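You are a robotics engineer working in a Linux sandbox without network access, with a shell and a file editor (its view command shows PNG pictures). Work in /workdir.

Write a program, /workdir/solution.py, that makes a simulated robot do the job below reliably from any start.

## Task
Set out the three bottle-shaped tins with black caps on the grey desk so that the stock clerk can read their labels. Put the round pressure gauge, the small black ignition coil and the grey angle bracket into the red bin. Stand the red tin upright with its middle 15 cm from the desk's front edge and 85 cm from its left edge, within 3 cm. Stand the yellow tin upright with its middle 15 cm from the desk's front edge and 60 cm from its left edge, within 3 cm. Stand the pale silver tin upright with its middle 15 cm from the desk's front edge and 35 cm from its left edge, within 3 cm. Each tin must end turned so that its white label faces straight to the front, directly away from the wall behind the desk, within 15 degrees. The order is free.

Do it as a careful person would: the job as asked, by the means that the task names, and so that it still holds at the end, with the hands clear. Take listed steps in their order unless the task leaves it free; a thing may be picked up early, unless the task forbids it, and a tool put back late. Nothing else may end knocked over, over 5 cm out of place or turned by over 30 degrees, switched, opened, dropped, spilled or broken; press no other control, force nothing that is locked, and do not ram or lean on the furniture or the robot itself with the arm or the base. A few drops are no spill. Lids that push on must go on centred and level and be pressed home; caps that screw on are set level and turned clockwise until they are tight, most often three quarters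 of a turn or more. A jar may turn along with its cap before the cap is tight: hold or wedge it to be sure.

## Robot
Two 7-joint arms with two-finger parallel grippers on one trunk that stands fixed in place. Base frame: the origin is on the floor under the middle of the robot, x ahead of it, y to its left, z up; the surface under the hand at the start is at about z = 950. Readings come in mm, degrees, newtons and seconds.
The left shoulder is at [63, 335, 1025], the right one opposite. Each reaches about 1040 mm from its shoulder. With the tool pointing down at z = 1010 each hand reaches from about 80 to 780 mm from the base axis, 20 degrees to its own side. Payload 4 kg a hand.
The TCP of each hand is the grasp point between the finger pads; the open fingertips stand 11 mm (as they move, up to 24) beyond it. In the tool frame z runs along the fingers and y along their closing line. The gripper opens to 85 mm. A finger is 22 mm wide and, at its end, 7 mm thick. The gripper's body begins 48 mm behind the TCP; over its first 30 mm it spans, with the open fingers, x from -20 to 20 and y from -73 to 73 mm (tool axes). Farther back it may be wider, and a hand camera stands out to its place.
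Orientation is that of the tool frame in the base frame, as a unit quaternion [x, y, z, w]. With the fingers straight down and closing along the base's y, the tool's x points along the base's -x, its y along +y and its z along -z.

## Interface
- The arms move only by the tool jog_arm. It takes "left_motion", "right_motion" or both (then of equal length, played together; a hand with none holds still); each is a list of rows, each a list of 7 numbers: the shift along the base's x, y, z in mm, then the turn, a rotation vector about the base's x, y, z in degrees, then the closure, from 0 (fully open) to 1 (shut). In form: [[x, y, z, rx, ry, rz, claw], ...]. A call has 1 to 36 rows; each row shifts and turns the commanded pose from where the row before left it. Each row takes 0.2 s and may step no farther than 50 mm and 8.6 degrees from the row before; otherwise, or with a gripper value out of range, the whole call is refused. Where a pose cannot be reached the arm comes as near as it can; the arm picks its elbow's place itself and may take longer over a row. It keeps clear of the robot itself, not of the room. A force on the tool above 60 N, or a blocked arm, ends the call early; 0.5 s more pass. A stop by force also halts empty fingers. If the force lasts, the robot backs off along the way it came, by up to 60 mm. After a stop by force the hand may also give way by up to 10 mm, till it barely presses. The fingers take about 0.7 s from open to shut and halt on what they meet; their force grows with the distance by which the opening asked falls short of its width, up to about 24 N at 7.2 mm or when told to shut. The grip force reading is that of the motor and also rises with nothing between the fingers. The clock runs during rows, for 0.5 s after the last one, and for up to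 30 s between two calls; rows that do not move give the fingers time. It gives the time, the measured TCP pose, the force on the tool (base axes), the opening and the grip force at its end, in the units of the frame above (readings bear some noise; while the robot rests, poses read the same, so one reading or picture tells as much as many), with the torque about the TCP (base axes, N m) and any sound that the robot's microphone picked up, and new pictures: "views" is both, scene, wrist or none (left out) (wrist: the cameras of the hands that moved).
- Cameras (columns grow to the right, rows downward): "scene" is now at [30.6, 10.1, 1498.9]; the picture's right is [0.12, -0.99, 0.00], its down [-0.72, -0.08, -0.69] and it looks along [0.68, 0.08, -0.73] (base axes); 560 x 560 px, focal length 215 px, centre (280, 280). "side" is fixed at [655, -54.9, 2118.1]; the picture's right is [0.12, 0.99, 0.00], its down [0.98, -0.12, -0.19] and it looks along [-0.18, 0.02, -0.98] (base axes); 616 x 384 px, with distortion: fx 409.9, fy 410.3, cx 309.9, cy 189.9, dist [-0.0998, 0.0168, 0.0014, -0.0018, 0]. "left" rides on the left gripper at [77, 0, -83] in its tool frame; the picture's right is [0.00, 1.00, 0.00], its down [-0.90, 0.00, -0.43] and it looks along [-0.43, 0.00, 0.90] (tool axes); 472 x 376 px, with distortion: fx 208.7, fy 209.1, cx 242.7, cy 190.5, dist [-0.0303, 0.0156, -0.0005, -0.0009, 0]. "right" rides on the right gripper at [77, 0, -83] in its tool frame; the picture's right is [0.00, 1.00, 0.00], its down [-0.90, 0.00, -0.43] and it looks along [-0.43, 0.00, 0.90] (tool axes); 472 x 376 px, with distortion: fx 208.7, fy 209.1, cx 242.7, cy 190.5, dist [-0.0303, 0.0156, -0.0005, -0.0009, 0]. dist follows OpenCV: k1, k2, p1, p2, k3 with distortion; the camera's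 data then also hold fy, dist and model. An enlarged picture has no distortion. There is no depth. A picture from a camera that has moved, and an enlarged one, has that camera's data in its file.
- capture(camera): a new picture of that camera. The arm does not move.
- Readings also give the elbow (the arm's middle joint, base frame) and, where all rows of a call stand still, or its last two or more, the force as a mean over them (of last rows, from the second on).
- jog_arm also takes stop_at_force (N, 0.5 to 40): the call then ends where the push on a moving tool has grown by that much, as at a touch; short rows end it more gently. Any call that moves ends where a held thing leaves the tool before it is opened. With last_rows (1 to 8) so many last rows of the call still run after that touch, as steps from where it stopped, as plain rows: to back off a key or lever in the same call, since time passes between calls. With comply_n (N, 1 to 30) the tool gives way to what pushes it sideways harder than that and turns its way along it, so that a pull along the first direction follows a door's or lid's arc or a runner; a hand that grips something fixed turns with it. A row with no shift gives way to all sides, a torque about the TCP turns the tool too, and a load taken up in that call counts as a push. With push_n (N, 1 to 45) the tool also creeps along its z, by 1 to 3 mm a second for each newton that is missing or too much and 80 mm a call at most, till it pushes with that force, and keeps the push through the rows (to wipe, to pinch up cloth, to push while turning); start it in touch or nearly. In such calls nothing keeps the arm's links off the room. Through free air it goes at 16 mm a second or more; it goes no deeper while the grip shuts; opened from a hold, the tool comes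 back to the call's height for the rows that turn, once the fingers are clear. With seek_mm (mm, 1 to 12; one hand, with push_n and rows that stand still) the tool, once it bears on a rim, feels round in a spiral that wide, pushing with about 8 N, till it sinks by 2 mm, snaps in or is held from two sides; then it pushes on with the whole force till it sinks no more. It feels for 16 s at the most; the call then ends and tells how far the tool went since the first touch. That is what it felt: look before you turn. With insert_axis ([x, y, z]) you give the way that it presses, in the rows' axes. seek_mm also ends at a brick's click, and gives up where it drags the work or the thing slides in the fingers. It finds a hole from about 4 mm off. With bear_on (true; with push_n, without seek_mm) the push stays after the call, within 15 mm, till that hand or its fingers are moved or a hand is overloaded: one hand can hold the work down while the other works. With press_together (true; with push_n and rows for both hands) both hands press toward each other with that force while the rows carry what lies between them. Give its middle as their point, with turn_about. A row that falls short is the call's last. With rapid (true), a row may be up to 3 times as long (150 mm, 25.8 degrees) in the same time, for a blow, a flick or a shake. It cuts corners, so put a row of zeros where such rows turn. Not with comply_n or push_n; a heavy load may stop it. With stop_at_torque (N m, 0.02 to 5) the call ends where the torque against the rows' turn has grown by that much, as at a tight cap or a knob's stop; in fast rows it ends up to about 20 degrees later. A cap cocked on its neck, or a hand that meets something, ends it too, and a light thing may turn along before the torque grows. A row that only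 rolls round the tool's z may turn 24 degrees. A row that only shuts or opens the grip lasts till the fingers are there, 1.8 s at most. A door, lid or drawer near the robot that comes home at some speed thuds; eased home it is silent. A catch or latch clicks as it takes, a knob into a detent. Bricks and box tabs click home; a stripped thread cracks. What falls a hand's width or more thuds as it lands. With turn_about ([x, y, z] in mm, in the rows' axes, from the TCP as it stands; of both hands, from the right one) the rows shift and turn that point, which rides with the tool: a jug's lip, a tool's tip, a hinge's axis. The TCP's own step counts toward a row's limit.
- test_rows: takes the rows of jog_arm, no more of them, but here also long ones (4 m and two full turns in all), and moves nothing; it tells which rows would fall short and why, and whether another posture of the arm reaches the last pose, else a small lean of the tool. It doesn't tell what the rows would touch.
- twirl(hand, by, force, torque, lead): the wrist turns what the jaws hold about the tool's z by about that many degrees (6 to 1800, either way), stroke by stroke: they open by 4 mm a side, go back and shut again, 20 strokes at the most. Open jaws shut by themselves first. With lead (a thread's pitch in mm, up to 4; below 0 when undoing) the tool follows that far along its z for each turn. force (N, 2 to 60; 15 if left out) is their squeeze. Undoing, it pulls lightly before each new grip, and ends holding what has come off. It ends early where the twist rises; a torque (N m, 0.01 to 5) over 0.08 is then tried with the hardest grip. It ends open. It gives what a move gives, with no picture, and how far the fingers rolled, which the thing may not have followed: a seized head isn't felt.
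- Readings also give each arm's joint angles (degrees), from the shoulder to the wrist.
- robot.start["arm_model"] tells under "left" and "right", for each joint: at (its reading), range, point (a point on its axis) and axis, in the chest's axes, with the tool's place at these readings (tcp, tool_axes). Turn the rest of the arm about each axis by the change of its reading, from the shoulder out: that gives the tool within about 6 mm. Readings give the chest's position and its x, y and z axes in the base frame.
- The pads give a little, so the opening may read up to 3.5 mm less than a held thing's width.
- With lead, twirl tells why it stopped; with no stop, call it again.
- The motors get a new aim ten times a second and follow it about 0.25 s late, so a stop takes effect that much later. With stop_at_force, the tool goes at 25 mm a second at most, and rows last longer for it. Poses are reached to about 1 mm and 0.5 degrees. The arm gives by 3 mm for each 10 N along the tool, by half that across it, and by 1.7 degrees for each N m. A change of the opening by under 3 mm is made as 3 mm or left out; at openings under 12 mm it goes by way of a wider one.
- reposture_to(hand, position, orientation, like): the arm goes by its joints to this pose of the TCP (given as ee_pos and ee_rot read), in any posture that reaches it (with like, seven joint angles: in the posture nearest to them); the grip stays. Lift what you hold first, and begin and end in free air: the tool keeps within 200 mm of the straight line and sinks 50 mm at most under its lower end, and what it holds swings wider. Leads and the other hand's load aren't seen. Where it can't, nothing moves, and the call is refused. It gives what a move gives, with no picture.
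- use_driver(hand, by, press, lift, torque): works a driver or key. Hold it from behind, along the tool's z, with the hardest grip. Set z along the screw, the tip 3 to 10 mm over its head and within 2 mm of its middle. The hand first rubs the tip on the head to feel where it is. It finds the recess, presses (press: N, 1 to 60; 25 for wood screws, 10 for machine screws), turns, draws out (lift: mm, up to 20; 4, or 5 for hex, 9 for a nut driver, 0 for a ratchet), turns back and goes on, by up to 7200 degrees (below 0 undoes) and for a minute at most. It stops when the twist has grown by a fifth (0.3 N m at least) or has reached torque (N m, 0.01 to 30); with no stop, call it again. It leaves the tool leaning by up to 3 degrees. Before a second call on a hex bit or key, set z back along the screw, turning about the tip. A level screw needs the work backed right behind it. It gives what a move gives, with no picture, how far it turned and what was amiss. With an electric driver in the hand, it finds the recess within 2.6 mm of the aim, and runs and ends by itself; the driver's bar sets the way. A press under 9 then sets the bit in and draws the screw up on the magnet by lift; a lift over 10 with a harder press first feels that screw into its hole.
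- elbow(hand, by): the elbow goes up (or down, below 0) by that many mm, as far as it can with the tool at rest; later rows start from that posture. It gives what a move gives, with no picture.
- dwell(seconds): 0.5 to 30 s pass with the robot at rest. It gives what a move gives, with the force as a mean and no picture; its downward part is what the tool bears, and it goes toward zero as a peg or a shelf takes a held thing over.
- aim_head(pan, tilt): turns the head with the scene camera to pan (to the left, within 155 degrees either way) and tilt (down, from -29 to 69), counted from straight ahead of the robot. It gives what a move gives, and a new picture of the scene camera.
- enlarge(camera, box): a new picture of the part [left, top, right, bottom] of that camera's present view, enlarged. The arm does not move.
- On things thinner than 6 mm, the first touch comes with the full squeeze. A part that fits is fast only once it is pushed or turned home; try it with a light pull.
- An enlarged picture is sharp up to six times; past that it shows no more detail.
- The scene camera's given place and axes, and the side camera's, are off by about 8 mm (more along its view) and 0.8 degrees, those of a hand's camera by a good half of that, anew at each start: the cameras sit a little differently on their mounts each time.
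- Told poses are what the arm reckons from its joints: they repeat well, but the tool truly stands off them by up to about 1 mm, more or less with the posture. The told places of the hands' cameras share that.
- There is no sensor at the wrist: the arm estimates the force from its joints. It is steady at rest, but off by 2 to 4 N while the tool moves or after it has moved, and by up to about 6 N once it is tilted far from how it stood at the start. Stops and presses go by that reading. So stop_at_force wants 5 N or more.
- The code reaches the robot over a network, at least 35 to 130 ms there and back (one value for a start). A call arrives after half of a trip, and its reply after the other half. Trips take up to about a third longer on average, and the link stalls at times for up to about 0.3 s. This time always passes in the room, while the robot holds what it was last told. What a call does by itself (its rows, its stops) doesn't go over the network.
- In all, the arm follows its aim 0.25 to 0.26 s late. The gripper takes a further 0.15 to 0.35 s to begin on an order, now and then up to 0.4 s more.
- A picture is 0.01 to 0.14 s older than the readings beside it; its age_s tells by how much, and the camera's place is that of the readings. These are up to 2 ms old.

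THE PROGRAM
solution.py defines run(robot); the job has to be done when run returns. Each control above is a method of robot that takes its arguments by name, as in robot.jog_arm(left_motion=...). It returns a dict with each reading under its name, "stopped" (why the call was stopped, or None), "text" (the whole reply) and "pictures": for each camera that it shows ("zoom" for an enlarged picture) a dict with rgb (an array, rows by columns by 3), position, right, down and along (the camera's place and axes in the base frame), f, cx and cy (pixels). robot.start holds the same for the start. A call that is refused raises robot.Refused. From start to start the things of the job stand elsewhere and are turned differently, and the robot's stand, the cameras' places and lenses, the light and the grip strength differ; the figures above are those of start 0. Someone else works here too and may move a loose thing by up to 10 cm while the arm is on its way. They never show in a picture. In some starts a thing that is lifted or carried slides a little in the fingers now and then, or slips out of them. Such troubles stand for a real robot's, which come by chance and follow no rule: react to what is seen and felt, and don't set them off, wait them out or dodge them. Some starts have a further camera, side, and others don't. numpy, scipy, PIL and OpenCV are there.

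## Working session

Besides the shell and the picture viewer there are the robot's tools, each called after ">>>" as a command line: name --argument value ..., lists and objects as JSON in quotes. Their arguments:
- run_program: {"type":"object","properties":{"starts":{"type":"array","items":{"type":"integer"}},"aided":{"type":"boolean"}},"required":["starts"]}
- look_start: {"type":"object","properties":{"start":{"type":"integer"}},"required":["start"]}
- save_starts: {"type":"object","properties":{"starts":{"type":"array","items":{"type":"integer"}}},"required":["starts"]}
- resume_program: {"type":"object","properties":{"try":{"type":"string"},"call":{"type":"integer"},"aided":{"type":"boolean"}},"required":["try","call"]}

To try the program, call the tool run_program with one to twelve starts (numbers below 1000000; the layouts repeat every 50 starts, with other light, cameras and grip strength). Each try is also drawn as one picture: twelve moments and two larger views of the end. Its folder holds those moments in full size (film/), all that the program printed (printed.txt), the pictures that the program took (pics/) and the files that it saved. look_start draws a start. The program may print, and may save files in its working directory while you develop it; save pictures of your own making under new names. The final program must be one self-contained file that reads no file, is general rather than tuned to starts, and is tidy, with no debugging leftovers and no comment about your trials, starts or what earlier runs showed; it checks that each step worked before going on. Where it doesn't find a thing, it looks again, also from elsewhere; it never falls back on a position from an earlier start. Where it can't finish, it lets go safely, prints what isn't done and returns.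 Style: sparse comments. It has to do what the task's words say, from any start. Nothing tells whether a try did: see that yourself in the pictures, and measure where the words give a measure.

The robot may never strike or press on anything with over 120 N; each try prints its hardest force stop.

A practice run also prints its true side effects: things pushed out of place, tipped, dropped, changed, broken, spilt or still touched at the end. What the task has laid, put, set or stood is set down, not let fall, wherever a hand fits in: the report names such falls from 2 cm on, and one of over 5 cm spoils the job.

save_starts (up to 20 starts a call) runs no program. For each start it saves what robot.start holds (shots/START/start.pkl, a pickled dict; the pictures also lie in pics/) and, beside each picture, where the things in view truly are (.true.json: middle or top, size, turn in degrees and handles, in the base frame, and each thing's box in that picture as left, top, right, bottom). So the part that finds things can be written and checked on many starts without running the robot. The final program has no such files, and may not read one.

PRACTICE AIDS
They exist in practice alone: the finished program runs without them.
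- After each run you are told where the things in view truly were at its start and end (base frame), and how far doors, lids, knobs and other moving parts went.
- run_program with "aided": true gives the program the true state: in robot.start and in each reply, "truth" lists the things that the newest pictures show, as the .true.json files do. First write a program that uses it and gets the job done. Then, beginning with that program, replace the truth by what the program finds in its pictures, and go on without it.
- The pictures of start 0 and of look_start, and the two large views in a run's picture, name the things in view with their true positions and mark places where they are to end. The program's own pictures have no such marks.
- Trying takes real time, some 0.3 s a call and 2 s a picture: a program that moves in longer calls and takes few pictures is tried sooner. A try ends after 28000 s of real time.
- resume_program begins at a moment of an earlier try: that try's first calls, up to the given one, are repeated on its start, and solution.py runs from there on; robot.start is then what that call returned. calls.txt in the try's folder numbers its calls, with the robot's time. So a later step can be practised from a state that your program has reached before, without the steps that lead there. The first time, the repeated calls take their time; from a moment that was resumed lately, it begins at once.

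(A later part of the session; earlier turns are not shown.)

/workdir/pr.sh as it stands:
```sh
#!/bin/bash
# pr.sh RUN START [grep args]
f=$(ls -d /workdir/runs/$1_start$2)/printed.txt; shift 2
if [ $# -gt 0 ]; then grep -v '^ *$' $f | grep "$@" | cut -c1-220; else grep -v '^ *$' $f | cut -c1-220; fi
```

>>> run_program --starts '[1,2,3,4,5,6,7,8,9,10,11,12]' --aided true

```text
start 1: the program ran to its end; ended at 446 s after 209 calls; force stops 0; side effects: none; picture: runs/009_start1/film.png
truly, at the start (base frame, mm): pressure gauge middle [326.0, -157.0, 963.0], turned -169.0 degrees; parts bin middle [643.0, -380.0, 980.0], turned 0.0 degrees; ignition coil middle [293.0, -403.0, 966.0], turned 34.0 degrees; engine bracket middle [415.0, 53.0, 965.0], turned -13.0 degrees; empty petrol tin middle [616.0, -140.0, 1036.0], turned -10.0 degrees; grey desk top [600.0, -110.0, 950.0], turned -90.0 degrees; empty oil tin middle [592.0, 35.0, 1036.0], turned 56.0 degrees; sample tin middle [635.0, 225.0, 1036.0], turned 84.0 degrees; empty petrol tin cap middle [616.0, -140.0, 1116.0], turned -10.0 degrees; empty oil tin cap middle [592.0, 35.0, 1116.0], turned 56.0 degrees; sample tin cap middle [635.0, 225.0, 1116.0], turned 84.0 degrees; end cover middle [496.0, -533.0, 962.0], turned -114.0 degrees
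truly, at the end (base frame, mm): pressure gauge middle [635.0, -375.0, 967.0], turned -120.0 degrees; parts bin middle [643.0, -380.0, 980.0], turned 0.0 degrees; ignition coil middle [644.0, -290.0, 970.0], turned -90.0 degrees; engine bracket middle [655.0, -452.0, 969.0], turned -150.0 degrees; empty petrol tin middle [400.0, -154.0, 1036.0], turned -84.0 degrees; grey desk top [600.0, -110.0, 950.0], turned -90.0 degrees; empty oil tin middle [402.0, 97.0, 1036.0], turned -88.0 degrees; sample tin middle [403.0, 347.0, 1036.0], turned -87.0 degrees; sample tin cap middle [403.0, 347.0, 1116.0], turned -87.0 degrees; end cover middle [496.0, -533.0, 962.0], turned -114.0 degrees; seal box middle [424.0, -695.0, 980.0], turned -71.0 degrees; empty petrol tin cap middle [400.0, -154.0, 1116.0], turned -84.0 degrees; empty oil tin cap middle [402.0, 97.0, 1116.0], turned -88.0 degrees

start 2: the program ran to its end; ended at 302 s after 131 calls; force stops 0; side effects: none; picture: runs/009_start2/film.png
truly, at the start (base frame, mm): pressure gauge middle [392.0, -245.0, 963.0], turned 98.0 degrees; parts bin middle [574.0, -330.0, 980.0], turned 0.0 degrees; ignition coil middle [334.0, -352.0, 966.0], turned -159.0 degrees; engine bracket middle [388.0, -91.0, 965.0], turned -136.0 degrees; empty petrol tin middle [556.0, -89.0, 1036.0], turned 135.0 degrees; grey desk top [650.0, -60.0, 950.0], turned -90.0 degrees; empty oil tin middle [536.0, 99.0, 1036.0], turned -151.0 degrees; sample tin middle [505.0, 302.0, 1036.0], turned -46.0 degrees; empty oil tin cap middle [536.0, 99.0, 1116.0], turned -151.0 degrees; sample tin cap middle [505.0, 302.0, 1116.0], turned -46.0 degrees; empty petrol tin cap middle [556.0, -89.0, 1116.0], turned 135.0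 degrees; end cover middle [426.0, -483.0, 962.0], turned -114.0 degrees; pump body middle [761.0, 215.0, 1035.0], turned -97.0 degrees
truly, at the end (base frame, mm): pressure gauge middle [565.0, -338.0, 967.0], turned -59.0 degrees; parts bin middle [574.0, -330.0, 980.0], turned 0.0 degrees; ignition coil middle [575.0, -244.0, 970.0], turned 90.0 degrees; engine bracket middle [587.0, -406.0, 969.0], turned -150.0 degrees; empty petrol tin middle [447.0, -105.0, 1036.0], turned -91.0 degrees; grey desk top [650.0, -60.0, 950.0], turned -90.0 degrees; empty oil tin middle [449.0, 147.0, 1036.0], turned -87.0 degrees; sample tin middle [452.0, 396.0, 1036.0], turned -89.0 degrees; sample tin cap middle [452.0, 396.0, 1116.0], turned -89.0 degrees; end cover middle [426.0, -483.0, 962.0], turned -114.0 degrees; seal box middle [354.0, -645.0, 980.0], turned -71.0 degrees; empty oil tin cap middle [449.0, 147.0, 1116.0], turned -87.0 degrees; pliers middle [561.0, -677.0, 958.0], turned -91.0 degrees; empty petrol tin cap middle [447.0, -105.0, 1116.0], turned -91.0 degrees; rucksack middle [707.0, 548.0, 1169.0], turned -80.0 degrees

start 3: the program ran to its end; ended at 359 s after 171 calls; force stops 0; side effects: none; picture: runs/009_start3/film.png
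truly, at the start (base frame, mm): pressure gauge middle [358.0, -439.0, 963.0], turned 13.0 degrees; parts bin middle [662.0, -380.0, 980.0], turned 0.0 degrees; ignition coil middle [388.0, -278.0, 966.0], turned -86.0 degrees; engine bracket middle [436.0, 21.0, 965.0], turned 79.0 degrees; empty petrol tin middle [639.0, -77.0, 1036.0], turned 109.0 degrees; grey desk top [650.0, -110.0, 950.0], turned -90.0 degrees; empty oil tin middle [594.0, 78.0, 1036.0], turned -96.0 degrees; sample tin middle [596.0, 214.0, 1036.0], turned 81.0 degrees; empty oil tin cap middle [594.0, 78.0, 1116.0], turned -96.0 degrees; sample tin cap middle [596.0, 214.0, 1116.0], turned 81.0 degrees; empty petrol tin cap middle [639.0, -77.0, 1116.0], turned 109.0 degrees
truly, at the end (base frame, mm): pressure gauge middle [650.0, -384.0, 967.0], turned -59.0 degrees; parts bin middle [662.0, -380.0, 980.0], turned 0.0 degrees; ignition coil middle [665.0, -290.0, 970.0], turned -90.0 degrees; engine bracket middle [674.0, -448.0, 969.0], turned -150.0 degrees; empty petrol tin middle [448.0, -151.0, 1036.0], turned -85.0 degrees; grey desk top [650.0, -110.0, 950.0], turned -90.0 degrees; empty oil tin middle [447.0, 98.0, 1036.0], turned -89.0 degrees; sample tin middle [451.0, 349.0, 1036.0], turned -87.0 degrees; sample tin cap middle [451.0, 349.0, 1116.0], turned -87.0 degrees; end cover middle [514.0, -533.0, 962.0], turned -114.0 degrees; seal box middle [443.0, -695.0, 980.0], turned -71.0 degrees; empty petrol tin cap middle [448.0, -151.0, 1116.0], turned -85.0 degrees; empty oil tin cap middle [447.0, 98.0, 1116.0], turned -89.0 degrees

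start 4: the program ran to its end; ended at 308 s after 135 calls; force stops 0; side effects: none; picture: runs/009_start4/film.png
truly, at the start (base frame, mm): pressure gauge middle [336.0, -233.0, 963.0], turned -155.0 degrees; parts bin middle [546.0, -330.0, 980.0], turned 0.0 degrees; ignition coil middle [280.0, -344.0, 966.0], turned 147.0 degrees; engine bracket middle [369.0, 197.0, 965.0], turned -28.0 degrees; empty petrol tin middle [516.0, -77.0, 1036.0], turned -132.0 degrees; grey desk top [600.0, -60.0, 950.0], turned -90.0 degrees; empty oil tin middle [549.0, 94.0, 1036.0], turned -90.0 degrees; sample tin middle [543.0, 217.0, 1036.0], turned 113.0 degrees; empty petrol tin cap middle [516.0, -77.0, 1116.0], turned -132.0 degrees; empty oil tin cap middle [549.0, 94.0, 1116.0], turned -90.0 degrees; sample tin cap middle [543.0, 217.0, 1116.0], turned 113.0 degrees; end cover middle [398.0, -483.0, 962.0], turned -114.0 degrees; silencer middle [761.0, -180.0, 977.0], turned -83.0 degrees; pump body middle [734.0, 215.0, 1035.0], turned -97.0 degrees; seal box middle [747.0, -382.0, 980.0], turned -93.0 degrees; seal box middle [739.0, -9.0, 980.0], turned -104.0 degrees
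truly, at the end (base frame, mm): pressure gauge middle [555.0, -323.0, 967.0], turned 120.0 degrees; parts bin middle [546.0, -330.0, 980.0], turned 0.0 degrees; ignition coil middle [547.0, -245.0, 970.0], turned 90.0 degrees; engine bracket middle [559.0, -402.0, 969.0], turned -149.0 degrees; empty petrol tin middle [401.0, -110.0, 1036.0], turned -88.0 degrees; grey desk top [600.0, -60.0, 950.0], turned -90.0 degrees; empty oil tin middle [402.0, 142.0, 1036.0], turned -88.0 degrees; sample tin middle [401.0, 391.0, 1036.0], turned -90.0 degrees; sample tin cap middle [401.0, 391.0, 1116.0], turned -90.0 degrees; end cover middle [398.0, -483.0, 962.0], turned -114.0 degrees; seal box middle [327.0, -645.0, 980.0], turned -71.0 degrees; empty oil tin cap middle [402.0, 142.0, 1116.0], turned -88.0 degrees; pliers middle [533.0, -677.0, 958.0], turned -91.0 degrees; empty petrol tin cap middle [401.0, -110.0, 1116.0], turned -88.0 degrees; rucksack middle [679.0, 548.0, 1169.0], turned -80.0 degrees

start 5: the program ran to its end; ended at 319 s after 144 calls; force stops 0; side effects: none; picture: runs/009_start5/film.png
truly, at the start (base frame, mm): pressure gauge middle [412.0, -119.0, 963.0], turned 173.0 degrees; parts bin middle [620.0, -303.0, 980.0], turned 0.0 degrees; ignition coil middle [432.0, -326.0, 966.0], turned 71.0 degrees; engine bracket middle [393.0, 154.0, 965.0], turned -68.0 degrees; empty petrol tin middle [589.0, 2.0, 1036.0], turned 135.0 degrees; grey desk top [650.0, -110.0, 950.0], turned -90.0 degrees; empty oil tin middle [567.0, 185.0, 1036.0], turned -103.0 degrees; sample tin middle [596.0, 321.0, 1036.0], turned -147.0 degrees; empty oil tin cap middle [567.0, 185.0, 1116.0], turned -103.0 degrees; empty petrol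 tin cap middle [589.0, 2.0, 1116.0], turned 135.0 degrees; sample tin cap middle [596.0, 321.0, 1116.0], turned -147.0 degrees; end cover middle [472.0, -456.0, 962.0], turned -114.0 degrees
truly, at the end (base frame, mm): pressure gauge middle [611.0, -294.0, 967.0], turned -114.0 degrees; parts bin middle [620.0, -303.0, 980.0], turned 0.0 degrees; ignition coil middle [624.0, -214.0, 970.0], turned 90.0 degrees; engine bracket middle [635.0, -375.0, 969.0], turned -150.0 degrees; empty petrol tin middle [449.0, -152.0, 1036.0], turned -85.0 degrees; grey desk top [650.0, -110.0, 950.0], turned -90.0 degrees; empty oil tin middle [452.0, 96.0, 1036.0], turned -88.0 degrees; sample tin middle [454.0, 348.0, 1036.0], turned -88.0 degrees; sample tin cap middle [454.0, 348.0, 1116.0], turned -88.0 degrees; seal box middle [401.0, -618.0, 980.0], turned -71.0 degrees; end cover middle [472.0, -456.0, 962.0], turned -114.0 degrees; empty petrol tin cap middle [449.0, -152.0, 1116.0], turned -85.0 degrees; pliers middle [607.0, -650.0, 958.0], turned -91.0 degrees; empty oil tin cap middle [452.0, 96.0, 1116.0], turned -88.0 degrees

start 6: the program ran to its end; ended at 359 s after 171 calls; force stops 0; side effects: none; picture: runs/009_start6/film.png
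truly, at the start (base frame, mm): pressure gauge middle [411.0, 7.0, 963.0], turned 163.0 degrees; parts bin middle [620.0, -280.0, 980.0], turned 0.0 degrees; ignition coil middle [346.0, -354.0, 966.0], turned -49.0 degrees; engine bracket middle [469.0, 165.0, 965.0], turned -109.0 degrees; empty petrol tin middle [629.0, 14.0, 1036.0], turned 32.0 degrees; grey desk top [650.0, -60.0, 950.0], turned -90.0 degrees; empty oil tin middle [618.0, 155.0, 1036.0], turned 4.0 degrees; sample tin middle [569.0, 310.0, 1036.0], turned -70.0 degrees; sample tin cap middle [569.0, 310.0, 1116.0], turned -70.0 degrees; empty oil tin cap middle [618.0, 155.0, 1116.0], turned 4.0 degrees; empty petrol tin cap middle [629.0, 14.0, 1116.0], turned 32.0 degrees; end cover middle [472.0, -433.0, 962.0], turned -114.0 degrees
truly, at the end (base frame, mm): pressure gauge middle [634.0, -267.0, 967.0], turned 122.0 degrees; parts bin middle [620.0, -280.0, 980.0], turned 0.0 degrees; ignition coil middle [622.0, -185.0, 970.0], turned -90.0 degrees; engine bracket middle [631.0, -348.0, 969.0], turned -150.0 degrees; empty petrol tin middle [452.0, -105.0, 1036.0], turned -88.0 degrees; grey desk top [650.0, -60.0, 950.0], turned -90.0 degrees; empty oil tin middle [452.0, 147.0, 1036.0], turned -92.0 degrees; sample tin middle [452.0, 397.0, 1036.0], turned -90.0 degrees; sample tin cap middle [452.0, 397.0, 1116.0], turned -90.0 degrees; seal box middle [401.0, -594.0, 980.0], turned -71.0 degrees; end cover middle [472.0, -433.0, 962.0], turned -114.0 degrees; empty oil tin cap middle [452.0, 147.0, 1116.0], turned -92.0 degrees; pliers middle [607.0, -627.0, 958.0], turned -91.0 degrees; empty petrol tin cap middle [452.0, -105.0, 1116.0], turned -88.0 degrees

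start 7: the program ran to its end; ended at 407 s after 193 calls; force stops 0; side effects: none; picture: runs/009_start7/film.png
truly, at the start (base frame, mm): pressure gauge middle [348.0, -144.0, 963.0], turned 103.0 degrees; parts bin middle [645.0, -380.0, 980.0], turned 0.0 degrees; ignition coil middle [344.0, -538.0, 966.0], turned -43.0 degrees; engine bracket middle [450.0, 137.0, 965.0], turned 175.0 degrees; empty petrol tin middle [599.0, -108.0, 1036.0], turned 47.0 degrees; empty oil tin middle [617.0, 38.0, 1036.0], turned -16.0 degrees; sample tin middle [622.0, 209.0, 1036.0], turned 22.0 degrees; empty oil tin cap middle [617.0, 38.0, 1116.0], turned -16.0 degrees; empty petrol tin cap middle [599.0, -108.0, 1116.0], turned 47.0 degrees; sample tin cap middle [622.0, 209.0, 1116.0], turned 22.0 degrees; end cover middle [497.0, -533.0, 962.0], turned -114.0 degrees
truly, at the end (base frame, mm): pressure gauge middle [633.0, -384.0, 967.0], turned -61.0 degrees; parts bin middle [645.0, -380.0, 980.0], turned 0.0 degrees; ignition coil middle [641.0, -288.0, 970.0], turned -91.0 degrees; engine bracket middle [657.0, -451.0, 969.0], turned -150.0 degrees; empty petrol tin middle [451.0, -154.0, 1036.0], turned -87.0 degrees; grey desk top [650.0, -110.0, 950.0], turned -90.0 degrees; empty oil tin middle [452.0, 96.0, 1036.0], turned -92.0 degrees; sample tin middle [455.0, 345.0, 1036.0], turned -93.0 degrees; sample tin cap middle [455.0, 345.0, 1116.0], turned -93.0 degrees; end cover middle [497.0, -533.0, 962.0], turned -114.0 degrees; seal box middle [426.0, -695.0, 980.0], turned -71.0 degrees; empty petrol tin cap middle [451.0, -154.0, 1116.0], turned -87.0 degrees; empty oil tin cap middle [452.0, 96.0, 1116.0], turned -92.0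 degrees

start 8: the program ran to its end; ended at 380 s after 183 calls; force stops 0; side effects: none; picture: runs/009_start8/film.png
truly, at the start (base frame, mm): pressure gauge middle [481.0, -240.0, 963.0], turned -154.0 degrees; parts bin middle [638.0, -380.0, 980.0], turned 0.0 degrees; ignition coil middle [323.0, -518.0, 966.0], turned 25.0 degrees; engine bracket middle [476.0, -96.0, 965.0], turned -104.0 degrees; empty petrol tin middle [604.0, -101.0, 1036.0], turned 42.0 degrees; empty oil tin middle [557.0, 58.0, 1036.0], turned 107.0 degrees; sample tin middle [560.0, 292.0, 1036.0], turned -164.0 degrees; empty oil tin cap middle [557.0, 58.0, 1116.0], turned 107.0 degrees; sample tin cap middle [560.0, 292.0, 1116.0], turned -164.0 degrees; empty petrol tin cap middle [604.0, -101.0, 1116.0], turned 43.0 degrees; end cover middle [490.0, -533.0, 962.0], turned -114.0 degrees
truly, at the end (base frame, mm): pressure gauge middle [650.0, -381.0, 967.0], turned 85.0 degrees; parts bin middle [638.0, -380.0, 980.0], turned 0.0 degrees; ignition coil middle [640.0, -286.0, 970.0], turned 91.0 degrees; engine bracket middle [662.0, -462.0, 969.0], turned -179.0 degrees; empty petrol tin middle [400.0, -153.0, 1036.0], turned -89.0 degrees; grey desk top [600.0, -110.0, 950.0], turned -90.0 degrees; empty oil tin middle [399.0, 94.0, 1036.0], turned -95.0 degrees; sample tin middle [400.0, 344.0, 1036.0], turned -92.0 degrees; sample tin cap middle [400.0, 344.0, 1116.0], turned -92.0 degrees; end cover middle [490.0, -533.0, 962.0], turned -114.0 degrees; seal box middle [418.0, -695.0, 980.0], turned -71.0 degrees; empty petrol tin cap middle [400.0, -153.0, 1116.0], turned -89.0 degrees; empty oil tin cap middle [399.0, 94.0, 1116.0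], turned -95.0 degrees; pliers middle [624.0, -727.0, 958.0], turned -91.0 degrees

start 9: the program ran to its end; ended at 457 s after 231 calls; force stops 0; side effects: none; picture: runs/009_start9/film.png
truly, at the start (base frame, mm): pressure gauge middle [397.0, -180.0, 963.0], turned -104.0 degrees; parts bin middle [551.0, -350.0, 980.0], turned 87.0 degrees; ignition coil middle [356.0, -509.0, 966.0], turned 149.0 degrees; engine bracket middle [487.0, -36.0, 965.0], turned 73.0 degrees; empty petrol tin middle [645.0, -86.0, 1036.0], turned -168.0 degrees; grey desk top [600.0, -110.0, 950.0], turned -90.0 degrees; empty oil tin middle [645.0, 58.0, 1036.0], turned -101.0 degrees; sample tin middle [607.0, 221.0, 1036.0], turned 159.0 degrees; sample tin cap middle [607.0, 221.0, 1116.0], turned 159.0 degrees; empty oil tin cap middle [645.0, 58.0, 1116.0], turned -101.0 degrees; empty petrol tin cap middle [645.0, -86.0, 1116.0], turned -168.0 degrees; end cover middle [512.0, -533.0, 962.0], turned -114.0 degrees
truly, at the end (base frame, mm): pressure gauge middle [548.0, -339.0, 967.0], turned -152.0 degrees; parts bin middle [551.0, -350.0, 980.0], turned 87.0 degrees; ignition coil middle [622.0, -499.0, 966.0], turned 16.0 degrees; engine bracket middle [466.0, -357.0, 969.0], turned 57.0 degrees; empty petrol tin middle [400.0, -156.0, 1036.0], turned -87.0 degrees; grey desk top [600.0, -110.0, 950.0], turned -90.0 degrees; empty oil tin middle [400.0, 93.0, 1036.0], turned -88.0 degrees; sample tin middle [403.0, 346.0, 1036.0], turned -91.0 degrees; sample tin cap middle [403.0, 346.0, 1116.0], turned -91.0 degrees; end cover middle [512.0, -533.0, 962.0], turned -114.0 degrees; empty petrol tin cap middle [400.0, -156.0,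 1116.0], turned -87.0 degrees; seal box middle [441.0, -695.0, 980.0], turned -71.0 degrees; empty oil tin cap middle [400.0, 93.0, 1116.0], turned -88.0 degrees

start 10: the program ran to its end; ended at 364 s after 164 calls; force stops 0; side effects: none; picture: runs/009_start10/film.png
truly, at the start (base frame, mm): pressure gauge middle [345.0, -67.0, 963.0], turned -129.0 degrees; parts bin middle [570.0, -247.0, 980.0], turned 0.0 degrees; ignition coil middle [296.0, -280.0, 966.0], turned 127.0 degrees; engine bracket middle [388.0, 91.0, 965.0], turned -157.0 degrees; empty petrol tin middle [594.0, 61.0, 1036.0], turned 57.0 degrees; grey desk top [600.0, -60.0, 950.0], turned -90.0 degrees; empty oil tin middle [550.0, 213.0, 1036.0], turned -10.0 degrees; sample tin middle [556.0, 386.0, 1036.0], turned -167.0 degrees; empty oil tin cap middle [550.0, 213.0, 1116.0], turned -10.0 degrees; sample tin cap middle [556.0, 386.0, 1116.0], turned -167.0 degrees; empty petrol tin cap middle [594.0, 61.0, 1116.0], turned 57.0 degrees; end cover middle [422.0, -400.0, 962.0], turned -113.0 degrees; pump body middle [758.0, 298.0, 1035.0], turned -97.0 degrees; seal box middle [763.0, 74.0, 980.0], turned -104.0 degrees
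truly, at the end (base frame, mm): pressure gauge middle [583.0, -243.0, 967.0], turned 122.0 degrees; parts bin middle [570.0, -247.0, 980.0], turned 0.0 degrees; ignition coil middle [570.0, -160.0, 970.0], turned 91.0 degrees; engine bracket middle [583.0, -336.0, 969.0], turned 151.0 degrees; empty petrol tin middle [402.0, -105.0, 1036.0], turned -89.0 degrees; grey desk top [600.0, -60.0, 950.0], turned -90.0 degrees; empty oil tin middle [403.0, 149.0, 1036.0], turned -93.0 degrees; sample tin middle [403.0, 399.0, 1036.0], turned -91.0 degrees; sample tin cap middle [403.0, 399.0, 1116.0], turned -91.0 degrees; seal box middle [351.0, -562.0, 980.0], turned -71.0 degrees; end cover middle [422.0, -400.0, 962.0], turned -113.0 degrees; empty oil tin cap middle [403.0, 149.0, 1116.0], turned -93.0 degrees; pliers middle [557.0, -594.0, 958.0], turned -91.0 degrees; empty petrol tin cap middle [402.0, -105.0, 1116.0], turned -89.0 degrees; rucksack middle [703.0, 631.0, 1169.0], turned -80.0 degrees

start 11: the program ran to its end; ended at 837 s after 472 calls; force stops 0; side effects: spare tin tipped; spare tin is still touched; picture: runs/009_start11/film.png
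truly, at the start (base frame, mm): pressure gauge middle [388.0, -230.0, 963.0], turned -45.0 degrees; parts bin middle [624.0, -380.0, 980.0], turned 0.0 degrees; ignition coil middle [294.0, -422.0, 966.0], turned -106.0 degrees; engine bracket middle [364.0, -101.0, 965.0], turned 46.0 degrees; empty petrol tin middle [593.0, -73.0, 1036.0], turned 138.0 degrees; empty oil tin middle [628.0, 84.0, 1036.0], turned 94.0 degrees; sample tin middle [596.0, 220.0, 1036.0], turned 35.0 degrees; empty oil tin cap middle [628.0, 84.0, 1116.0], turned 94.0 degrees; empty petrol tin cap middle [593.0, -73.0, 1116.0], turned 138.0 degrees; sample tin cap middle [596.0, 220.0, 1116.0], turned 35.0 degrees; end cover middle [476.0, -533.0, 962.0], turned -114.0 degrees
truly, at the end (base frame, mm): pressure gauge middle [387.0, -234.0, 963.0], turned -45.0 degrees; parts bin middle [624.0, -380.0, 980.0], turned 0.0 degrees; ignition coil middle [625.0, -312.0, 970.0], turned -150.0 degrees; engine bracket middle [627.0, -448.0, 969.0], turned 120.0 degrees; empty petrol tin middle [77.0, -37.0, 787.0], turned 178.0 degrees; grey desk top [600.0, -110.0, 950.0], turned -90.0 degrees; empty oil tin middle [403.0, 97.0, 1036.0], turned -88.0 degrees; sample tin middle [402.0, 348.0, 1036.0], turned -91.0 degrees; sample tin cap middle [402.0, 348.0, 1116.0], turned -91.0 degrees; end cover middle [476.0, -533.0, 962.0], turned -114.0 degrees; seal box middle [405.0, -695.0, 980.0], turned -71.0 degrees; empty oil tin cap middle [403.0, 97.0, 1116.0], turned -88.0 degrees; pliers middle [611.0, -727.0, 958.0], turned -91.0 degrees; rucksack middle [757.0, 498.0, 1169.0], turned -80.0 degrees

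start 12: the program ran to its end; ended at 284 s after 126 calls; force stops 0; side effects: none; picture: runs/009_start12/film.png
truly, at the start (base frame, mm): pressure gauge middle [334.0, -300.0, 963.0], turned 157.0 degrees; parts bin middle [533.0, -430.0, 980.0], turned 0.0 degrees; ignition coil middle [320.0, -427.0, 966.0], turned -32.0 degrees; engine bracket middle [388.0, -18.0, 965.0], turned 92.0 degrees; empty petrol tin middle [499.0, -157.0, 1036.0], turned -26.0 degrees; grey desk top [600.0, -160.0, 950.0], turned -90.0 degrees; empty oil tin middle [507.0, 53.0, 1036.0], turned -143.0 degrees; sample tin middle [508.0, 212.0, 1036.0], turned -70.0 degrees; empty oil tin cap middle [507.0, 53.0, 1116.0], turned -143.0 degrees; empty petrol tin cap middle [499.0, -157.0, 1116.0], turned -26.0 degrees; sample tin cap middle [508.0, 212.0, 1116.0], turned -70.0 degrees; end cover middle [385.0, -583.0, 962.0], turned -114.0 degrees; pump body middle [721.0, 115.0, 1035.0], turned -97.0 degrees; silencer middle [748.0, -280.0, 977.0], turned -83.0 degrees; seal box middle [726.0, -109.0, 980.0], turned -104.0 degrees
truly, at the end (base frame, mm): pressure gauge middle [526.0, -429.0, 967.0], turned -59.0 degrees; parts bin middle [533.0, -430.0, 980.0], turned 0.0 degrees; ignition coil middle [536.0, -335.0, 970.0], turned -91.0 degrees; engine bracket middle [547.0, -499.0, 969.0], turned -150.0 degrees; empty petrol tin middle [399.0, -201.0, 1036.0], turned -84.0 degrees; grey desk top [600.0, -160.0, 950.0], turned -90.0 degrees; empty oil tin middle [402.0, 47.0, 1036.0], turned -87.0 degrees; sample tin middle [401.0, 298.0, 1036.0], turned -90.0 degrees; sample tin cap middle [401.0, 298.0, 1116.0], turned -90.0 degrees; end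 cover middle [385.0, -583.0, 962.0], turned -114.0 degrees; empty petrol tin cap middle [399.0, -201.0, 1116.0], turned -84.0 degrees; seal box middle [314.0, -745.0, 980.0], turned -71.0 degrees; rucksack middle [666.0, 448.0, 1169.0], turned -80.0 degrees; pliers middle [520.0, -777.0, 958.0], turned -91.0 degrees; empty oil tin cap middle [402.0, 47.0, 1116.0], turned -87.0 degrees
```

```bash
cd /workdir; for s in 1 2 3 4 5 6 7 8 9 10 11 12; do echo "== $s"; ./pr.sh 009 $s -E '^(the|All|Not|Trace|calls)' | sort | uniq -c; done; ./pr.sh 009 9 -A32 -m1 'spot coil' | cut -c1-150
```

```text
== 1
      1 All done.
      1 calls 209 time 445.9 cpu 68
== 2
      1 All done.
      1 calls 131 time 302.2 cpu 67
== 3
      1 All done.
      1 calls 171 time 358.4 cpu 66
== 4
      1 All done.
      1 calls 135 time 308.4 cpu 69
      1 the gauge slipped out of the fingers
== 5
      1 All done.
      1 calls 144 time 318.9 cpu 66
== 6
      1 All done.
      1 calls 171 time 359.1 cpu 69
== 7
      1 All done.
      1 calls 193 time 406.6 cpu 72
      1 the coil is not where it was
      1 the coil slipped out of the fingers
      1 the gauge slipped out of the fingers
== 8
      1 All done.
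      1 calls 183 time 379.8 cpu 70
      1 the fingers met something over the coil
== 9
      1 Not done: coil
      1 calls 231 time 456.6 cpu 102
      1 the coil is not where it was
      3 the gauge is not where it was
      7 the right hand did not get there (out of reach)
== 10
      1 All done.
      1 calls 164 time 364.3 cpu 71
== 11
      1 Not done: gauge, red tin
      1 calls 472 time 837.1 cpu 172
      1 the fingers missed the coil
      8 the gauge is not where it was
      6 the red tin is not in sight
      1 the red tin is not where it was
      1 the red tin met something on its way down
== 12
      1 All done.
      1 calls 126 time 284.1 cpu 66
spot coil right 25 True [0.73, 0.46] [ 356.4 -509.   950.   148.7] ERR [ 0.4  0.   0.  -0.3]
   #92 t224 right 4rows [ 356.8 -508.3 1050.3] op 71.9 F [1.5, -0.7, 2.9] j [-152  -22  -95   98  -22   81   28]   
spot coil right 25 True [0.74] [ 356.  -509.5  950.   148.8] ERR [ 0.  -0.5  0.  -0.2]
   #94 t225 right 2rows [ 356.2 -509.1 1029.6] op 71.9 F [2.2, 0.4, 2.7] j [-153  -23  -96  101  -23   77   30]   
   #95 t228 right 9rows g [ 355.8 -509.6  974.4] op 71.9 F [0.8, -1.9, 3.9] j [-158  -26 -101  108  -28   70   36]   
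   #96 t230 right 4rows [ 355.9 -509.4  974.6] op 45.9 F [0.8, -2.2, 3.2] j [-158  -26 -101  108  -28   70   36]   
slot coil [ 628.1 -352.6  978.8 -150.7    0. ] crowd [2.5]
   #97 t232 right 4rows [ 355.7 -509.6 1049.6] op 45.9 F [2.4, -0.7, 0.6] j [-152  -21  -96   98  -22   80   29]   
route [ 628.1 -500.3 1049.6 -150.7    0. ] [ 628.1 -352.6 1048.8 -150.7    0. ]
   #98 t237 right 27rows [ 622.4 -498.8 1049.2] op 45.9 F [1.0, -1.3, -2.7] j [-175  -60  -83   46  -71  115 -116]  ['row 20 (row 20: joint 1 at its e
the right hand did not get there (out of reach)
   #99 t241 right 20rows g [ 621.9 -498.4  980.4] op 45.9 F [3.5, 1.0, 0.5] j [-171  -62  -91   57  -65  104 -112] stopped in row 19 (right hand): TOU
   #100 t243 right 4rows [ 622.  -498.4  980. ] op 62.4 F [3.3, 0.9, 1.8] j [-171  -62  -91   57  -65  104 -112]   
   #101 t245 right 10rows [ 620.4 -496.9 1102.9] op 62.4 F [-0.1, -0.7, 2.7] j [-175  -56  -78   44  -75  117 -117]  ['row 7 (row 7: joint 1, 6 at its
   #102 t247 right 4rows [ 620.4 -496.7 1103.1] op 85.1 F [-0.2, -0.6, 2.6] j [-175  -56  -78   43  -75  117 -118]   
   #103 t248 right 3rows [ 620.  -495.7 1112.6] op 85.1 F [0.0, 0.4, 0.8] j [-176  -55  -78   42  -75  118 -118]  ['row 1 (row 1: joint 1, 6 at its en
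the right hand did not get there (out of reach)
   #104 t249 right 3rows [ 618.  -494.8 1121.8] op 85.1 F [0.3, -0.9, 3.2] j [-175  -55  -78   42  -75  118 -118]  ['row 1 (row 1: joint 1, 6 at its e
   #105 t250 right 3rows [ 616.5 -492.5 1131. ] op 85.1 F [1.8, -0.9, -0.1] j [-175  -53  -80   41  -73  118 -119]  ['row 1 (row 1: joint 1, 6 at its 
the right hand did not get there (out of reach)
   #106 t250 right 3rows [ 615.6 -492.3 1136.4] op 85.1 F [3.2, -0.3, -0.4] j [-176  -53  -80   40  -73  118 -120]  ['row 1 (row 1: joint 1, 6 at its 
   #107 t251 right 2rows [ 615.  -491.2 1140.4] op 85.1 F [0.7, -1.5, 1.7] j [-175  -52  -80   41  -73  118 -120]  ['row 1 (row 1: joint 1, 6 at its e
the right hand did not get there (out of reach)
   #108 t252 right 2rows [ 614.2 -490.9 1143.8] op 85.1 F [1.9, -2.6, 0.5] j [-175  -52  -80   40  -73  118 -120]  ['row 1 (row 1: joint 1, 6 at its e
   #109 t253 right 2rows [ 613.8 -489.4 1148.2] op 85.1 F [1.3, -2.3, 1.7] j [-176  -51  -82   39  -71  118 -121]  ['row 1 (row 1: joint 1, 6 at its e
the right hand did not get there (out of reach)
   #110 t254 right 2rows [ 612.6 -488.7 1151.4] op 85.1 F [2.6, -2.6, 1.2] j [-175  -51  -82   40  -71  117 -120]  ['row 1 (row 1: joint 1, 6 at its e
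   #111 t254 right 2rows [ 612.  -488.2 1155.2] op 85.1 F [1.5, -1.3, 0.7] j [-176  -50  -82   39  -71  118 -121]  ['row 1 (row 1: joint 1, 6 at its e
the right hand did not get there (out of reach)
   #112 t255 right 1rows [ 610.8 -487.8 1158.4] op 85.1 F [0.5, 1.0, 0.0] j [-175  -50  -82   39  -71  118 -121]  ['row 1 (row 1: joint 1, 6 at its en
   #113 t256 right 2rows [ 610.4 -486.4 1162. ] op 85.1 F [2.0, 0.2, 1.6] j [-175  -50  -82   38  -71  118 -121]  ['row 1 (row 1: joint 1, 6 at its en
the right hand did not get there (out of reach)
   #114 t257 right 1rows [ 609.5 -485.5 1167.4] op 85.1 F [1.5, -1.4, -1.0] j [-175  -48  -84   38  -69  117 -122]  ['row 1 (row 1: joint 1, 6 at its 
```

```bash
cd /workdir && ./pr.sh 009 11 -A22 -m1 'spot gauge' | cut -c1-190; echo ...; ./pr.sh 009 11 -A42 -m1 'spot red tin' | cut -c1-190
```

```text
spot gauge right 25 True [0.79] [ 397.7 -221.1  950.   225.1] ERR [-0.5 -1.3  0.   0.1]
   #29 t105 right 5rows [ 398.4 -220.7 1047.1] op 85.3 F [-0.6, 1.1, -0.4] j [ -4   9 -25  98   3  74  24]   
spot gauge right 25 False [0.51]
spot gauge right 140 False [0.51, 0.41]
the gauge is not where it was
   #31 t108 right 7rows [ 398.6 -220.6 1174.4] op 85.3 F [-1.2, 0.0, -0.3] j [ -3   7 -24  76   3  98  24]   
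   #32 t110 right 9rows [ 595.8 -373.7 1200.5] op 85.3 F [0.2, -0.4, 0.7] j [ -9  34 -12  30   7 112  -2]   
spot bin right 40 True [0.85, 0.85] [ 626.6 -373.4  950.    90. ] ERR [2.6 6.6 0.  0. ]
   #34 t112 right 2rows [ 596.8 -373.8 1200.3] op 85.3 F [-0.4, -0.2, 0.3] j [ -9  35 -12  30   8 112  -2]   
spot gauge right 40 False []
spot gauge right 140 False [0.36, 0.28]
   #36 t116 right 13rows [ 596.8 -373.7 1200.1] op 85.3 F [0.0, 0.5, -0.1] j [-12  35 -25  30  16 112  85]   
spot gauge right 40 False []
spot gauge right 140 False [0.38, 0.34]
   #38 t121 right 18rows [ 330.  -469.5 1199.7] op 85.3 F [-0.9, 1.0, 0.3] j [-32   0  -5  79   0 102   1]   
   #42 t132 right 8rows [ 367.3 -221.2 1200. ] op 85.3 F [0.3, -0.4, -0.4] j [ -6   4 -28  75   2 102  -1]   
spot gauge right 40 True [0.85, 0.4] [ 397.6 -219.5  950.   227.5] ERR [-0.6  0.2  0.   2.5]
   #44 t134 right 5rows [ 397.8 -220.2 1175.3] op 85.3 F [-0.6, 0.2, -0.4] j [-11   8 -36  75   5  98  24]   
spot gauge right 25 True [0.77] [ 398.4 -221.   950.   225.1] ERR [ 0.1 -1.3  0.   0.1]
   #46 t136 right 5rows [ 398.6 -220.3 1046.9] op 85.3 F [0.2, 0.5, 1.1] j [-11  10 -34  98   6  74  21]   
spot gauge right 25 False [0.51]
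spot gauge right 140 False [0.51, 0.41]
the gauge is not where it was
...
spot red tin scene 30 True [0.86, 0.83] [592.2 -72.8 950.    0. ] ERR [-0.8  0.2  0.   0. ]
INSPECT red tin None turn -172.7 true [593. -73. 950.  48.]
   #204 t425 right 13rows [ 591.1  -72.6 1203. ] op 85.3 F [0.3, 0.2, 0.4] j [ 17  38 -35  27  26 106  -7]   
spot red tin right 25 True [0.95] [594.  -73.9 950.    0. ] ERR [ 1.  -0.9  0.   0. ]
   #206 t426 right 2rows [ 593.   -74.8 1163.4] op 85.3 F [-0.3, 0.6, -0.4] j [ 17  42 -34  28  25 107  -8]   
   #207 t428 right 6rows g [ 593.3  -74.8 1127.8] op 85.3 F [-0.6, -0.6, 1.0] j [ 14  40 -35  38  24 100  -9]   
   #208 t431 right 4rows [ 593.2  -74.  1127.4] op 44.9 F [0.0, -1.3, -0.2] j [ 14  41 -35  37  24 101  -9]   
   #209 t432 right 2rows [ 592.8  -74.3 1153. ] op 44.9 F [-0.3, 0.7, -0.7] j [ 17  42 -34  28  25 108  -7]   
   #210 t434 right 9rows [ 400.1 -153.1 1152.8] op 44.9 F [0.8, -0.5, -0.5] j [ -8   8 -42  80   6  88  -5]   
   #211 t435 right 10rows g [ 400.  -152.7 1152.7] op 44.9 F [1.3, -0.2, 0.4] j [ -8   8 -42  80   6  88  -5] stopped in row 3 (right hand): TOUCH; the commanded pose now lies on the row's l
   #212 t436 right 10rows g [ 400.2 -153.1 1152.6] op 44.9 F [0.4, -0.4, -0.7] j [ -8   8 -42  80   6  88  -5] stopped in row 3 (right hand): TOUCH; the commanded pose now lies on the row's 
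the red tin met something on its way down
   #213 t437 right 36rows g [ 400.2 -153.3 1152.8] op 44.9 F [0.3, -0.2, -0.3] j [ -8   8 -42  80   6  88  -5] stopped in row 2 (right hand): TOUCH; the commanded pose now lies on the row's 
   #214 t438 right 36rows g [ 399.8 -153.  1152.8] op 44.9 F [0.2, 1.3, 0.6] j [ -8   8 -42  80   6  88  -5] stopped in row 3 (right hand): TOUCH; the commanded pose now lies on the row's li
   #215 t440 right 4rows [ 399.8 -153.  1152.9] op 60.9 F [0.5, 1.8, -0.2] j [ -8   8 -42  80   6  88  -5]   
   #216 t441 right 1rows [ 400.3 -153.4 1174.6] op 60.9 F [-0.1, -0.1, -0.2] j [ -8   8 -42  76   6  92  -5]   
   #217 t443 right 4rows [ 400.1 -153.4 1174.9] op 85.3 F [-0.5, -0.2, 0.1] j [ -8   8 -42  76   6  92  -5]   
   #218 t445 right 10rows [ 330.7 -469.5 1199.7] op 85.3 F [-1.4, 0.9, -0.6] j [-38   0 -10  78   0 102   1]   
spot red tin scene 30 False []
spot red tin scene 140 False [0.46]
the red tin is not where it was
   #224 t448 right 8rows [ 555.2 -311.1 1198.8] op 85.3 F [-1.1, 0.1, -1.1] j [ -7  31 -24  39  14 112  -6]   
spot red tin right 40 False [0.34]
spot red tin right 140 False [0.34, 0.2]
   #226 t452 right 14rows [ 557.1 -313.  1201.5] op 85.3 F [0.0, 0.3, 0.2] j [-13  34 -42  37  24 115  79]   
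spot red tin right 40 False [0.37, 0.33]
spot red tin right 140 False [0.37, 0.36]
   #228 t455 right 12rows [ 559.1 -243.8 1199.9] op 85.3 F [-0.9, -0.5, -0.7] j [  1  32 -25  36  14 112  -6]   
spot red tin right 40 False [0.38]
spot red tin right 140 False [0.38, 0.29]
   #230 t458 right 13rows [ 559.2 -244.3 1200. ] op 85.3 F [0.0, -0.4, -1.3] j [ -4  34 -42  36  25 114  79]   
spot red tin right 40 False [0.35]
spot red tin right 140 False [0.44, 0.43]
   #232 t463 right 20rows [ 419.9 -550.6 1240.5] op 85.3 F [1.4, -0.1, -0.1] j [-43   7 -13  66   1  93  -1]   
   #234 t465 right 6rows [ 419.6 -369.7 1240.5] op 85.3 F [0.0, -0.4, -0.5] j [-31  -2 -23  75  -1  92   2]   
   #236 t468 right 9rows [ 350.4  -61.7 1199.7] op 85.3 F [-0.4, -0.6, 0.5] j [  9  18 -54  63  16 105 -13]   
spot red tin right 40 False [0.28]
spot red tin right 140 False [0.28]
   #238 t471 right 14rows [ 350.5  -61.8 1200.2] op 85.3 F [0.9, -1.0, -0.4] j [  1  26 -78  63  28 109  66]   
spot red tin right 40 False [0.39, 0.38]
spot red tin right 140 False [0.39, 0.38]
   #240 t476 right 18rows [ 419.3 -190.  1239.3] op 85.3 F [-0.6, -0.3, -0.9] j [-31   4 -56  71   4  92  -2]   
   #242 t478 right 6rows [ 420.3   -9.2 1240.5] op 85.3 F [-0.8, -0.6, -1.0] j [  9  23 -60  54  26  98 -15]   
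```

```bash
cd /workdir && ./pr.sh 009 9 '#' | awk '/right/' | sed 's/op.*j \[/j [/' | cut -c1-100 | sed -n '5,48p' | awk 'NR%2==0'; echo; ./pr.sh 009 4 -B7 -A9 'slipped' | cut -c1-250; echo; ./pr.sh 009 7 -B4 -A9 'slipped' | cut -c1-230;
```

```text
   #25 t102 right 7rows [ 520.9 -354.2 1199.7] j [-12  24 -17  49   8 108  -4]   
   #29 t106 right 5rows [ 409.1 -185.  1046.3] j [  8  11 -18  94   3  75 -64]   
   #32 t111 right 7rows [ 522.6 -349.9 1198.8] j [-11  24 -17  49   7 108  -4]   
   #36 t117 right 14rows [ 522.7 -350.6 1200.4] j [-18  26 -33  48  15 110  81]   
   #42 t133 right 10rows [ 306.5 -205.9 1201.1] j [-18  -4 -39  81  -3 102   6]   
   #46 t139 right 7rows [ 522.3 -350.7 1199.1] j [-20  26 -37  49  17 109 -10]   
   #50 t144 right 13rows [ 523.1 -349.8 1199.9] j [-26  30 -56  48  27 112  73]   
   #56 t160 right 10rows [ 306.  -205.4 1200.5] j [-45  -7 -60  81  -6 103  12]   
   #60 t166 right 7rows [ 523.  -350.  1199.3] j [-29  33 -64  48  32 113 -20]   
   #64 t171 right 13rows [ 522.3 -350.1 1199.5] j [-30  35 -72  48  36 115  68]   
   #70 t187 right 10rows [ 306.6 -205.8 1199.2] j [-65 -15 -66  81 -14 105  24]   
   #74 t192 right 5rows [ 335.9 -209.3 1047.1] j [-86 -28 -74 105 -27  84   1]   
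   #77 t197 right 9rows g [ 334.4 -209.   971. ] j [-91 -30 -83 116 -32  71   7]   
   #79 t200 right 4rows [ 334.1 -208.8 1045.6] j [-84 -28 -74 106 -27  83   3]   
   #81 t205 right 3rows [ 553.1 -350.3 1003.9] j [-146  -46 -100   78  -45   91  -22]   
   #83 t210 right 4rows [ 553.6 -348.7  975.7] j [-146  -48 -101   81  -47   88  -21]   
   #85 t214 right 8rows [ 553.2 -349.  1175.5] j [-157  -40  -99   46  -45  117  -33]   
   #88 t219 right 10rows [ 523.3 -350.  1200.1] j [-157  -33 -109   48  -35  116   25]   
   #92 t224 right 4rows [ 356.8 -508.3 1050.3] j [-152  -22  -95   98  -22   81   28]   
   #95 t228 right 9rows g [ 355.8 -509.6  974.4] j [-158  -26 -101  108  -28   70   36]   
   #97 t232 right 4rows [ 355.7 -509.6 1049.6] j [-152  -21  -96   98  -22   80   29]   
   #99 t241 right 20rows g [ 621.9 -498.4  980.4] j [-171  -62  -91   57  -65  104 -112] stopped in 

   #29 t110 right 5rows [ 339.4 -244.  1046.6] op 85.3 F [0.6, 2.8, 0.8] j [-13  -1 -30 107   0  73 -85]   
spot gauge right 25 True [0.89, 0.66] [ 341.9 -242.4  950.   116.1] ERR [-0.2  3.8  0.   1.1]
   #31 t112 right 2rows [ 342.5 -242.4 1027.6] op 85.3 F [-0.2, 1.2, -0.3] j [-13   1 -30 109   0  70 -81]   
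   #32 t114 right 9rows g [ 341.8 -242.7  972.2] op 85.3 F [0.5, 0.4, -0.2] j [-11   5 -30 117   3  59 -84]   
   #33 t117 right 4rows [ 341.5 -242.8  972.3] op 64.5 F [-0.4, 0.3, 0.1] j [-11   5 -30 117   3  59 -84]   
slot gauge [ 546.2 -327.9  976.4 -150.1    0. ] crowd [0.]
   #34 t118 right 4rows [ 341.5 -242.7 1045.8] op 46.4 F [1.6, 0.0, -1.6] j [-12   0 -29 107   0  73 -81] stopped in row 4 (right hand): the held thing left the tool; the commanded pose is now the measured one  
the gauge slipped out of the fingers
   #35 t122 right 19rows g [ 341.8 -242.7  999.9] op 0.0 F [0.3, 1.0, 0.1] j [-11   2 -29 114   1  64 -82] stopped in row 14 (right hand): TOUCH; the commanded pose now lies on the row's line, as far along as the tool go
   #36 t123 right 7rows g [ 341.6 -242.7  999.9] op 0.0 F [0.2, 0.6, 0.3] j [-11   2 -29 114   1  64 -82] stopped in row 2 (right hand): TOUCH; the commanded pose now lies on the row's line, as far along as the tool got 
   #37 t125 right 4rows [ 341.7 -242.8 1000.3] op 16.0 F [1.5, 0.4, 0.1] j [-11   2 -29 113   2  64 -83]   
   #38 t127 right 9rows [ 341.5 -242.9 1174.9] op 16.0 F [0.9, 1.4, 0.1] j [-11  -2 -26  85  -1  97 -80]   
   #39 t130 right 4rows [ 341.4 -242.9 1174.6] op 85.3 F [0.8, 1.5, 0.3] j [-11  -2 -26  85  -1  97 -80]   
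   #40 t132 right 11rows [ 516.4 -327.8 1199.6] op 85.3 F [1.1, 0.8, 0.1] j [-15  25 -30  50  12 109  -8]   
spot bin right 40 True [0.83, 0.83] [ 545.6 -328.3  950.    90.7] ERR [-0.4  1.7  0.   0.7]
   #42 t136 right 11rows [ 341.4 -243.  1175.6] op 85.3 F [-0.9, 0.7, 0.1] j [-10  -2 -26  84  -1  98 -80]   
spot gauge right 25 True [0.84, 0.35] [ 346.4 -240.5  950.   116.7] ERR [-2.8  3.1  0.  -3.3]

   #32 t111 right 9rows g [ 334.6 -148.6  972.3] op 85.3 F [0.6, -1.4, 1.2] j [ 10  10 -27 112   5  59 -25]   
   #33 t113 right 4rows [ 334.6 -148.9  972.7] op 64.4 F [-0.1, -2.3, 4.2] j [ 10   9 -27 112   5  59 -25]   
slot gauge [ 645.8 -376.9  976.9 -145.9    0. ] crowd [0.]
   #34 t115 right 4rows [ 334.1 -149.1 1046. ] op 24.1 F [-0.1, -0.7, 0.7] j [  9   5 -26 102   2  73 -22] stopped in row 4 (right hand): the held thing left the tool; the commanded pose is now the measured one  
the gauge slipped out of the fingers
   #35 t118 right 19rows g [ 334.2 -148.7  999.9] op 0.0 F [1.3, -1.7, 2.4] j [ 10   7 -26 108   4  65 -24] stopped in row 14 (right hand): TOUCH; the commanded pose now lies on the row's line, as far along as the tool g
   #36 t119 right 7rows g [ 334.  -148.8  999.9] op 0.0 F [0.7, -1.8, 1.7] j [ 10   7 -26 109   4  65 -24] stopped in row 3 (right hand): TOUCH; the commanded pose now lies on the row's line, as far along as the tool got
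   #37 t121 right 4rows [ 334.1 -148.7 1000.2] op 15.8 F [0.7, -1.7, 1.8] j [ 10   7 -26 108   4  65 -24]   
   #38 t124 right 9rows [ 333.8 -149.  1174.3] op 15.8 F [0.8, -0.3, 0.1] j [ 10   3 -25  80   1  97 -21]   
   #39 t126 right 4rows [ 333.7 -149.  1174.2] op 85.3 F [0.8, -0.3, 0.2] j [ 10   3 -25  80   1  97 -21]   
   #40 t128 right 10rows [ 616.2 -376.6 1200.2] op 85.3 F [-0.5, -1.3, -0.3] j [ -8  36 -10  27   6 111  -1]   
spot bin right 40 True [0.84, 0.84] [ 645.6 -376.9  950.    90. ] ERR [0.6 3.1 0.  0. ]
   #42 t132 right 10rows [ 334.2 -148.7 1174.9] op 85.3 F [0.1, -0.4, -0.2] j [ 12   3 -23  80   2  97 -22]   
spot gauge right 25 True [0.8, 0.4] [ 333.7 -147.6  950.    12.8] ERR [ 0.8  0.9  0.  -1.2]
--
slot coil [ 645.1 -289.2  978.9  -94.5    0. ] crowd [1.7]
   #67 t179 right 4rows [ 342.8 -540.3 1048.1] op 46.1 F [-0.3, -1.1, -1.3] j [-36   7   1  99   0  74  -6]   
route [ 280.  -414.8 1048.9  -94.5    0. ] [ 645.1 -289.2 1048.9  -94.5    0. ]
   #68 t186 right 27rows [ 645.9 -288.9 1049.5] op 36.0 F [1.0, -0.5, -0.9] j [  -3   42  -19   46   13   94 -101]   
the coil slipped out of the fingers
   #69 t190 right 20rows g [ 646.3 -289.1  995.7] op 36.0 F [-1.1, -0.5, -0.7] j [  -4   42  -18   56   12   84 -101] stopped in row 16 (right hand): TOUCH; the commanded pose now lies on the row's line, as far along as 
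   #70 t191 right 6rows g [ 646.1 -288.6  995.7] op 36.0 F [-1.3, -0.4, -0.2] j [  -4   42  -18   56   12   84 -101] stopped in row 3 (right hand): TOUCH; the commanded pose now lies on the row's line, as far along as th
   #71 t193 right 4rows [ 646.2 -288.7  995.7] op 52.6 F [-1.2, -0.6, 0.9] j [  -4   42  -18   56   12   84 -101]   
   #72 t195 right 9rows [ 646.1 -288.2 1174.9] op 52.6 F [0.8, 0.7, 0.0] j [  0  39 -16  28  11 106 -98]   
   #73 t197 right 4rows [ 645.6 -289.3 1175.1] op 85.3 F [0.5, 0.7, 0.2] j [  0  39 -16  28  11 106 -98]   
   #74 t200 right 13rows [ 615.9 -376.5 1200.1] op 85.3 F [1.3, -1.7, -0.2] j [-13  37 -29  28  20 111  -6]   
spot bin right 40 True [0.76, 0.76] [ 645.6 -377.2  950.    90. ] ERR [0.6 2.8 0.  0. ]
   #76 t203 right 9rows [ 343.2 -539.7 1174.8] op 72.4 F [0.4, -0.4, 1.2] j [-54   6 -20  76   2  98  -8]   
spot coil right 25 False []
```

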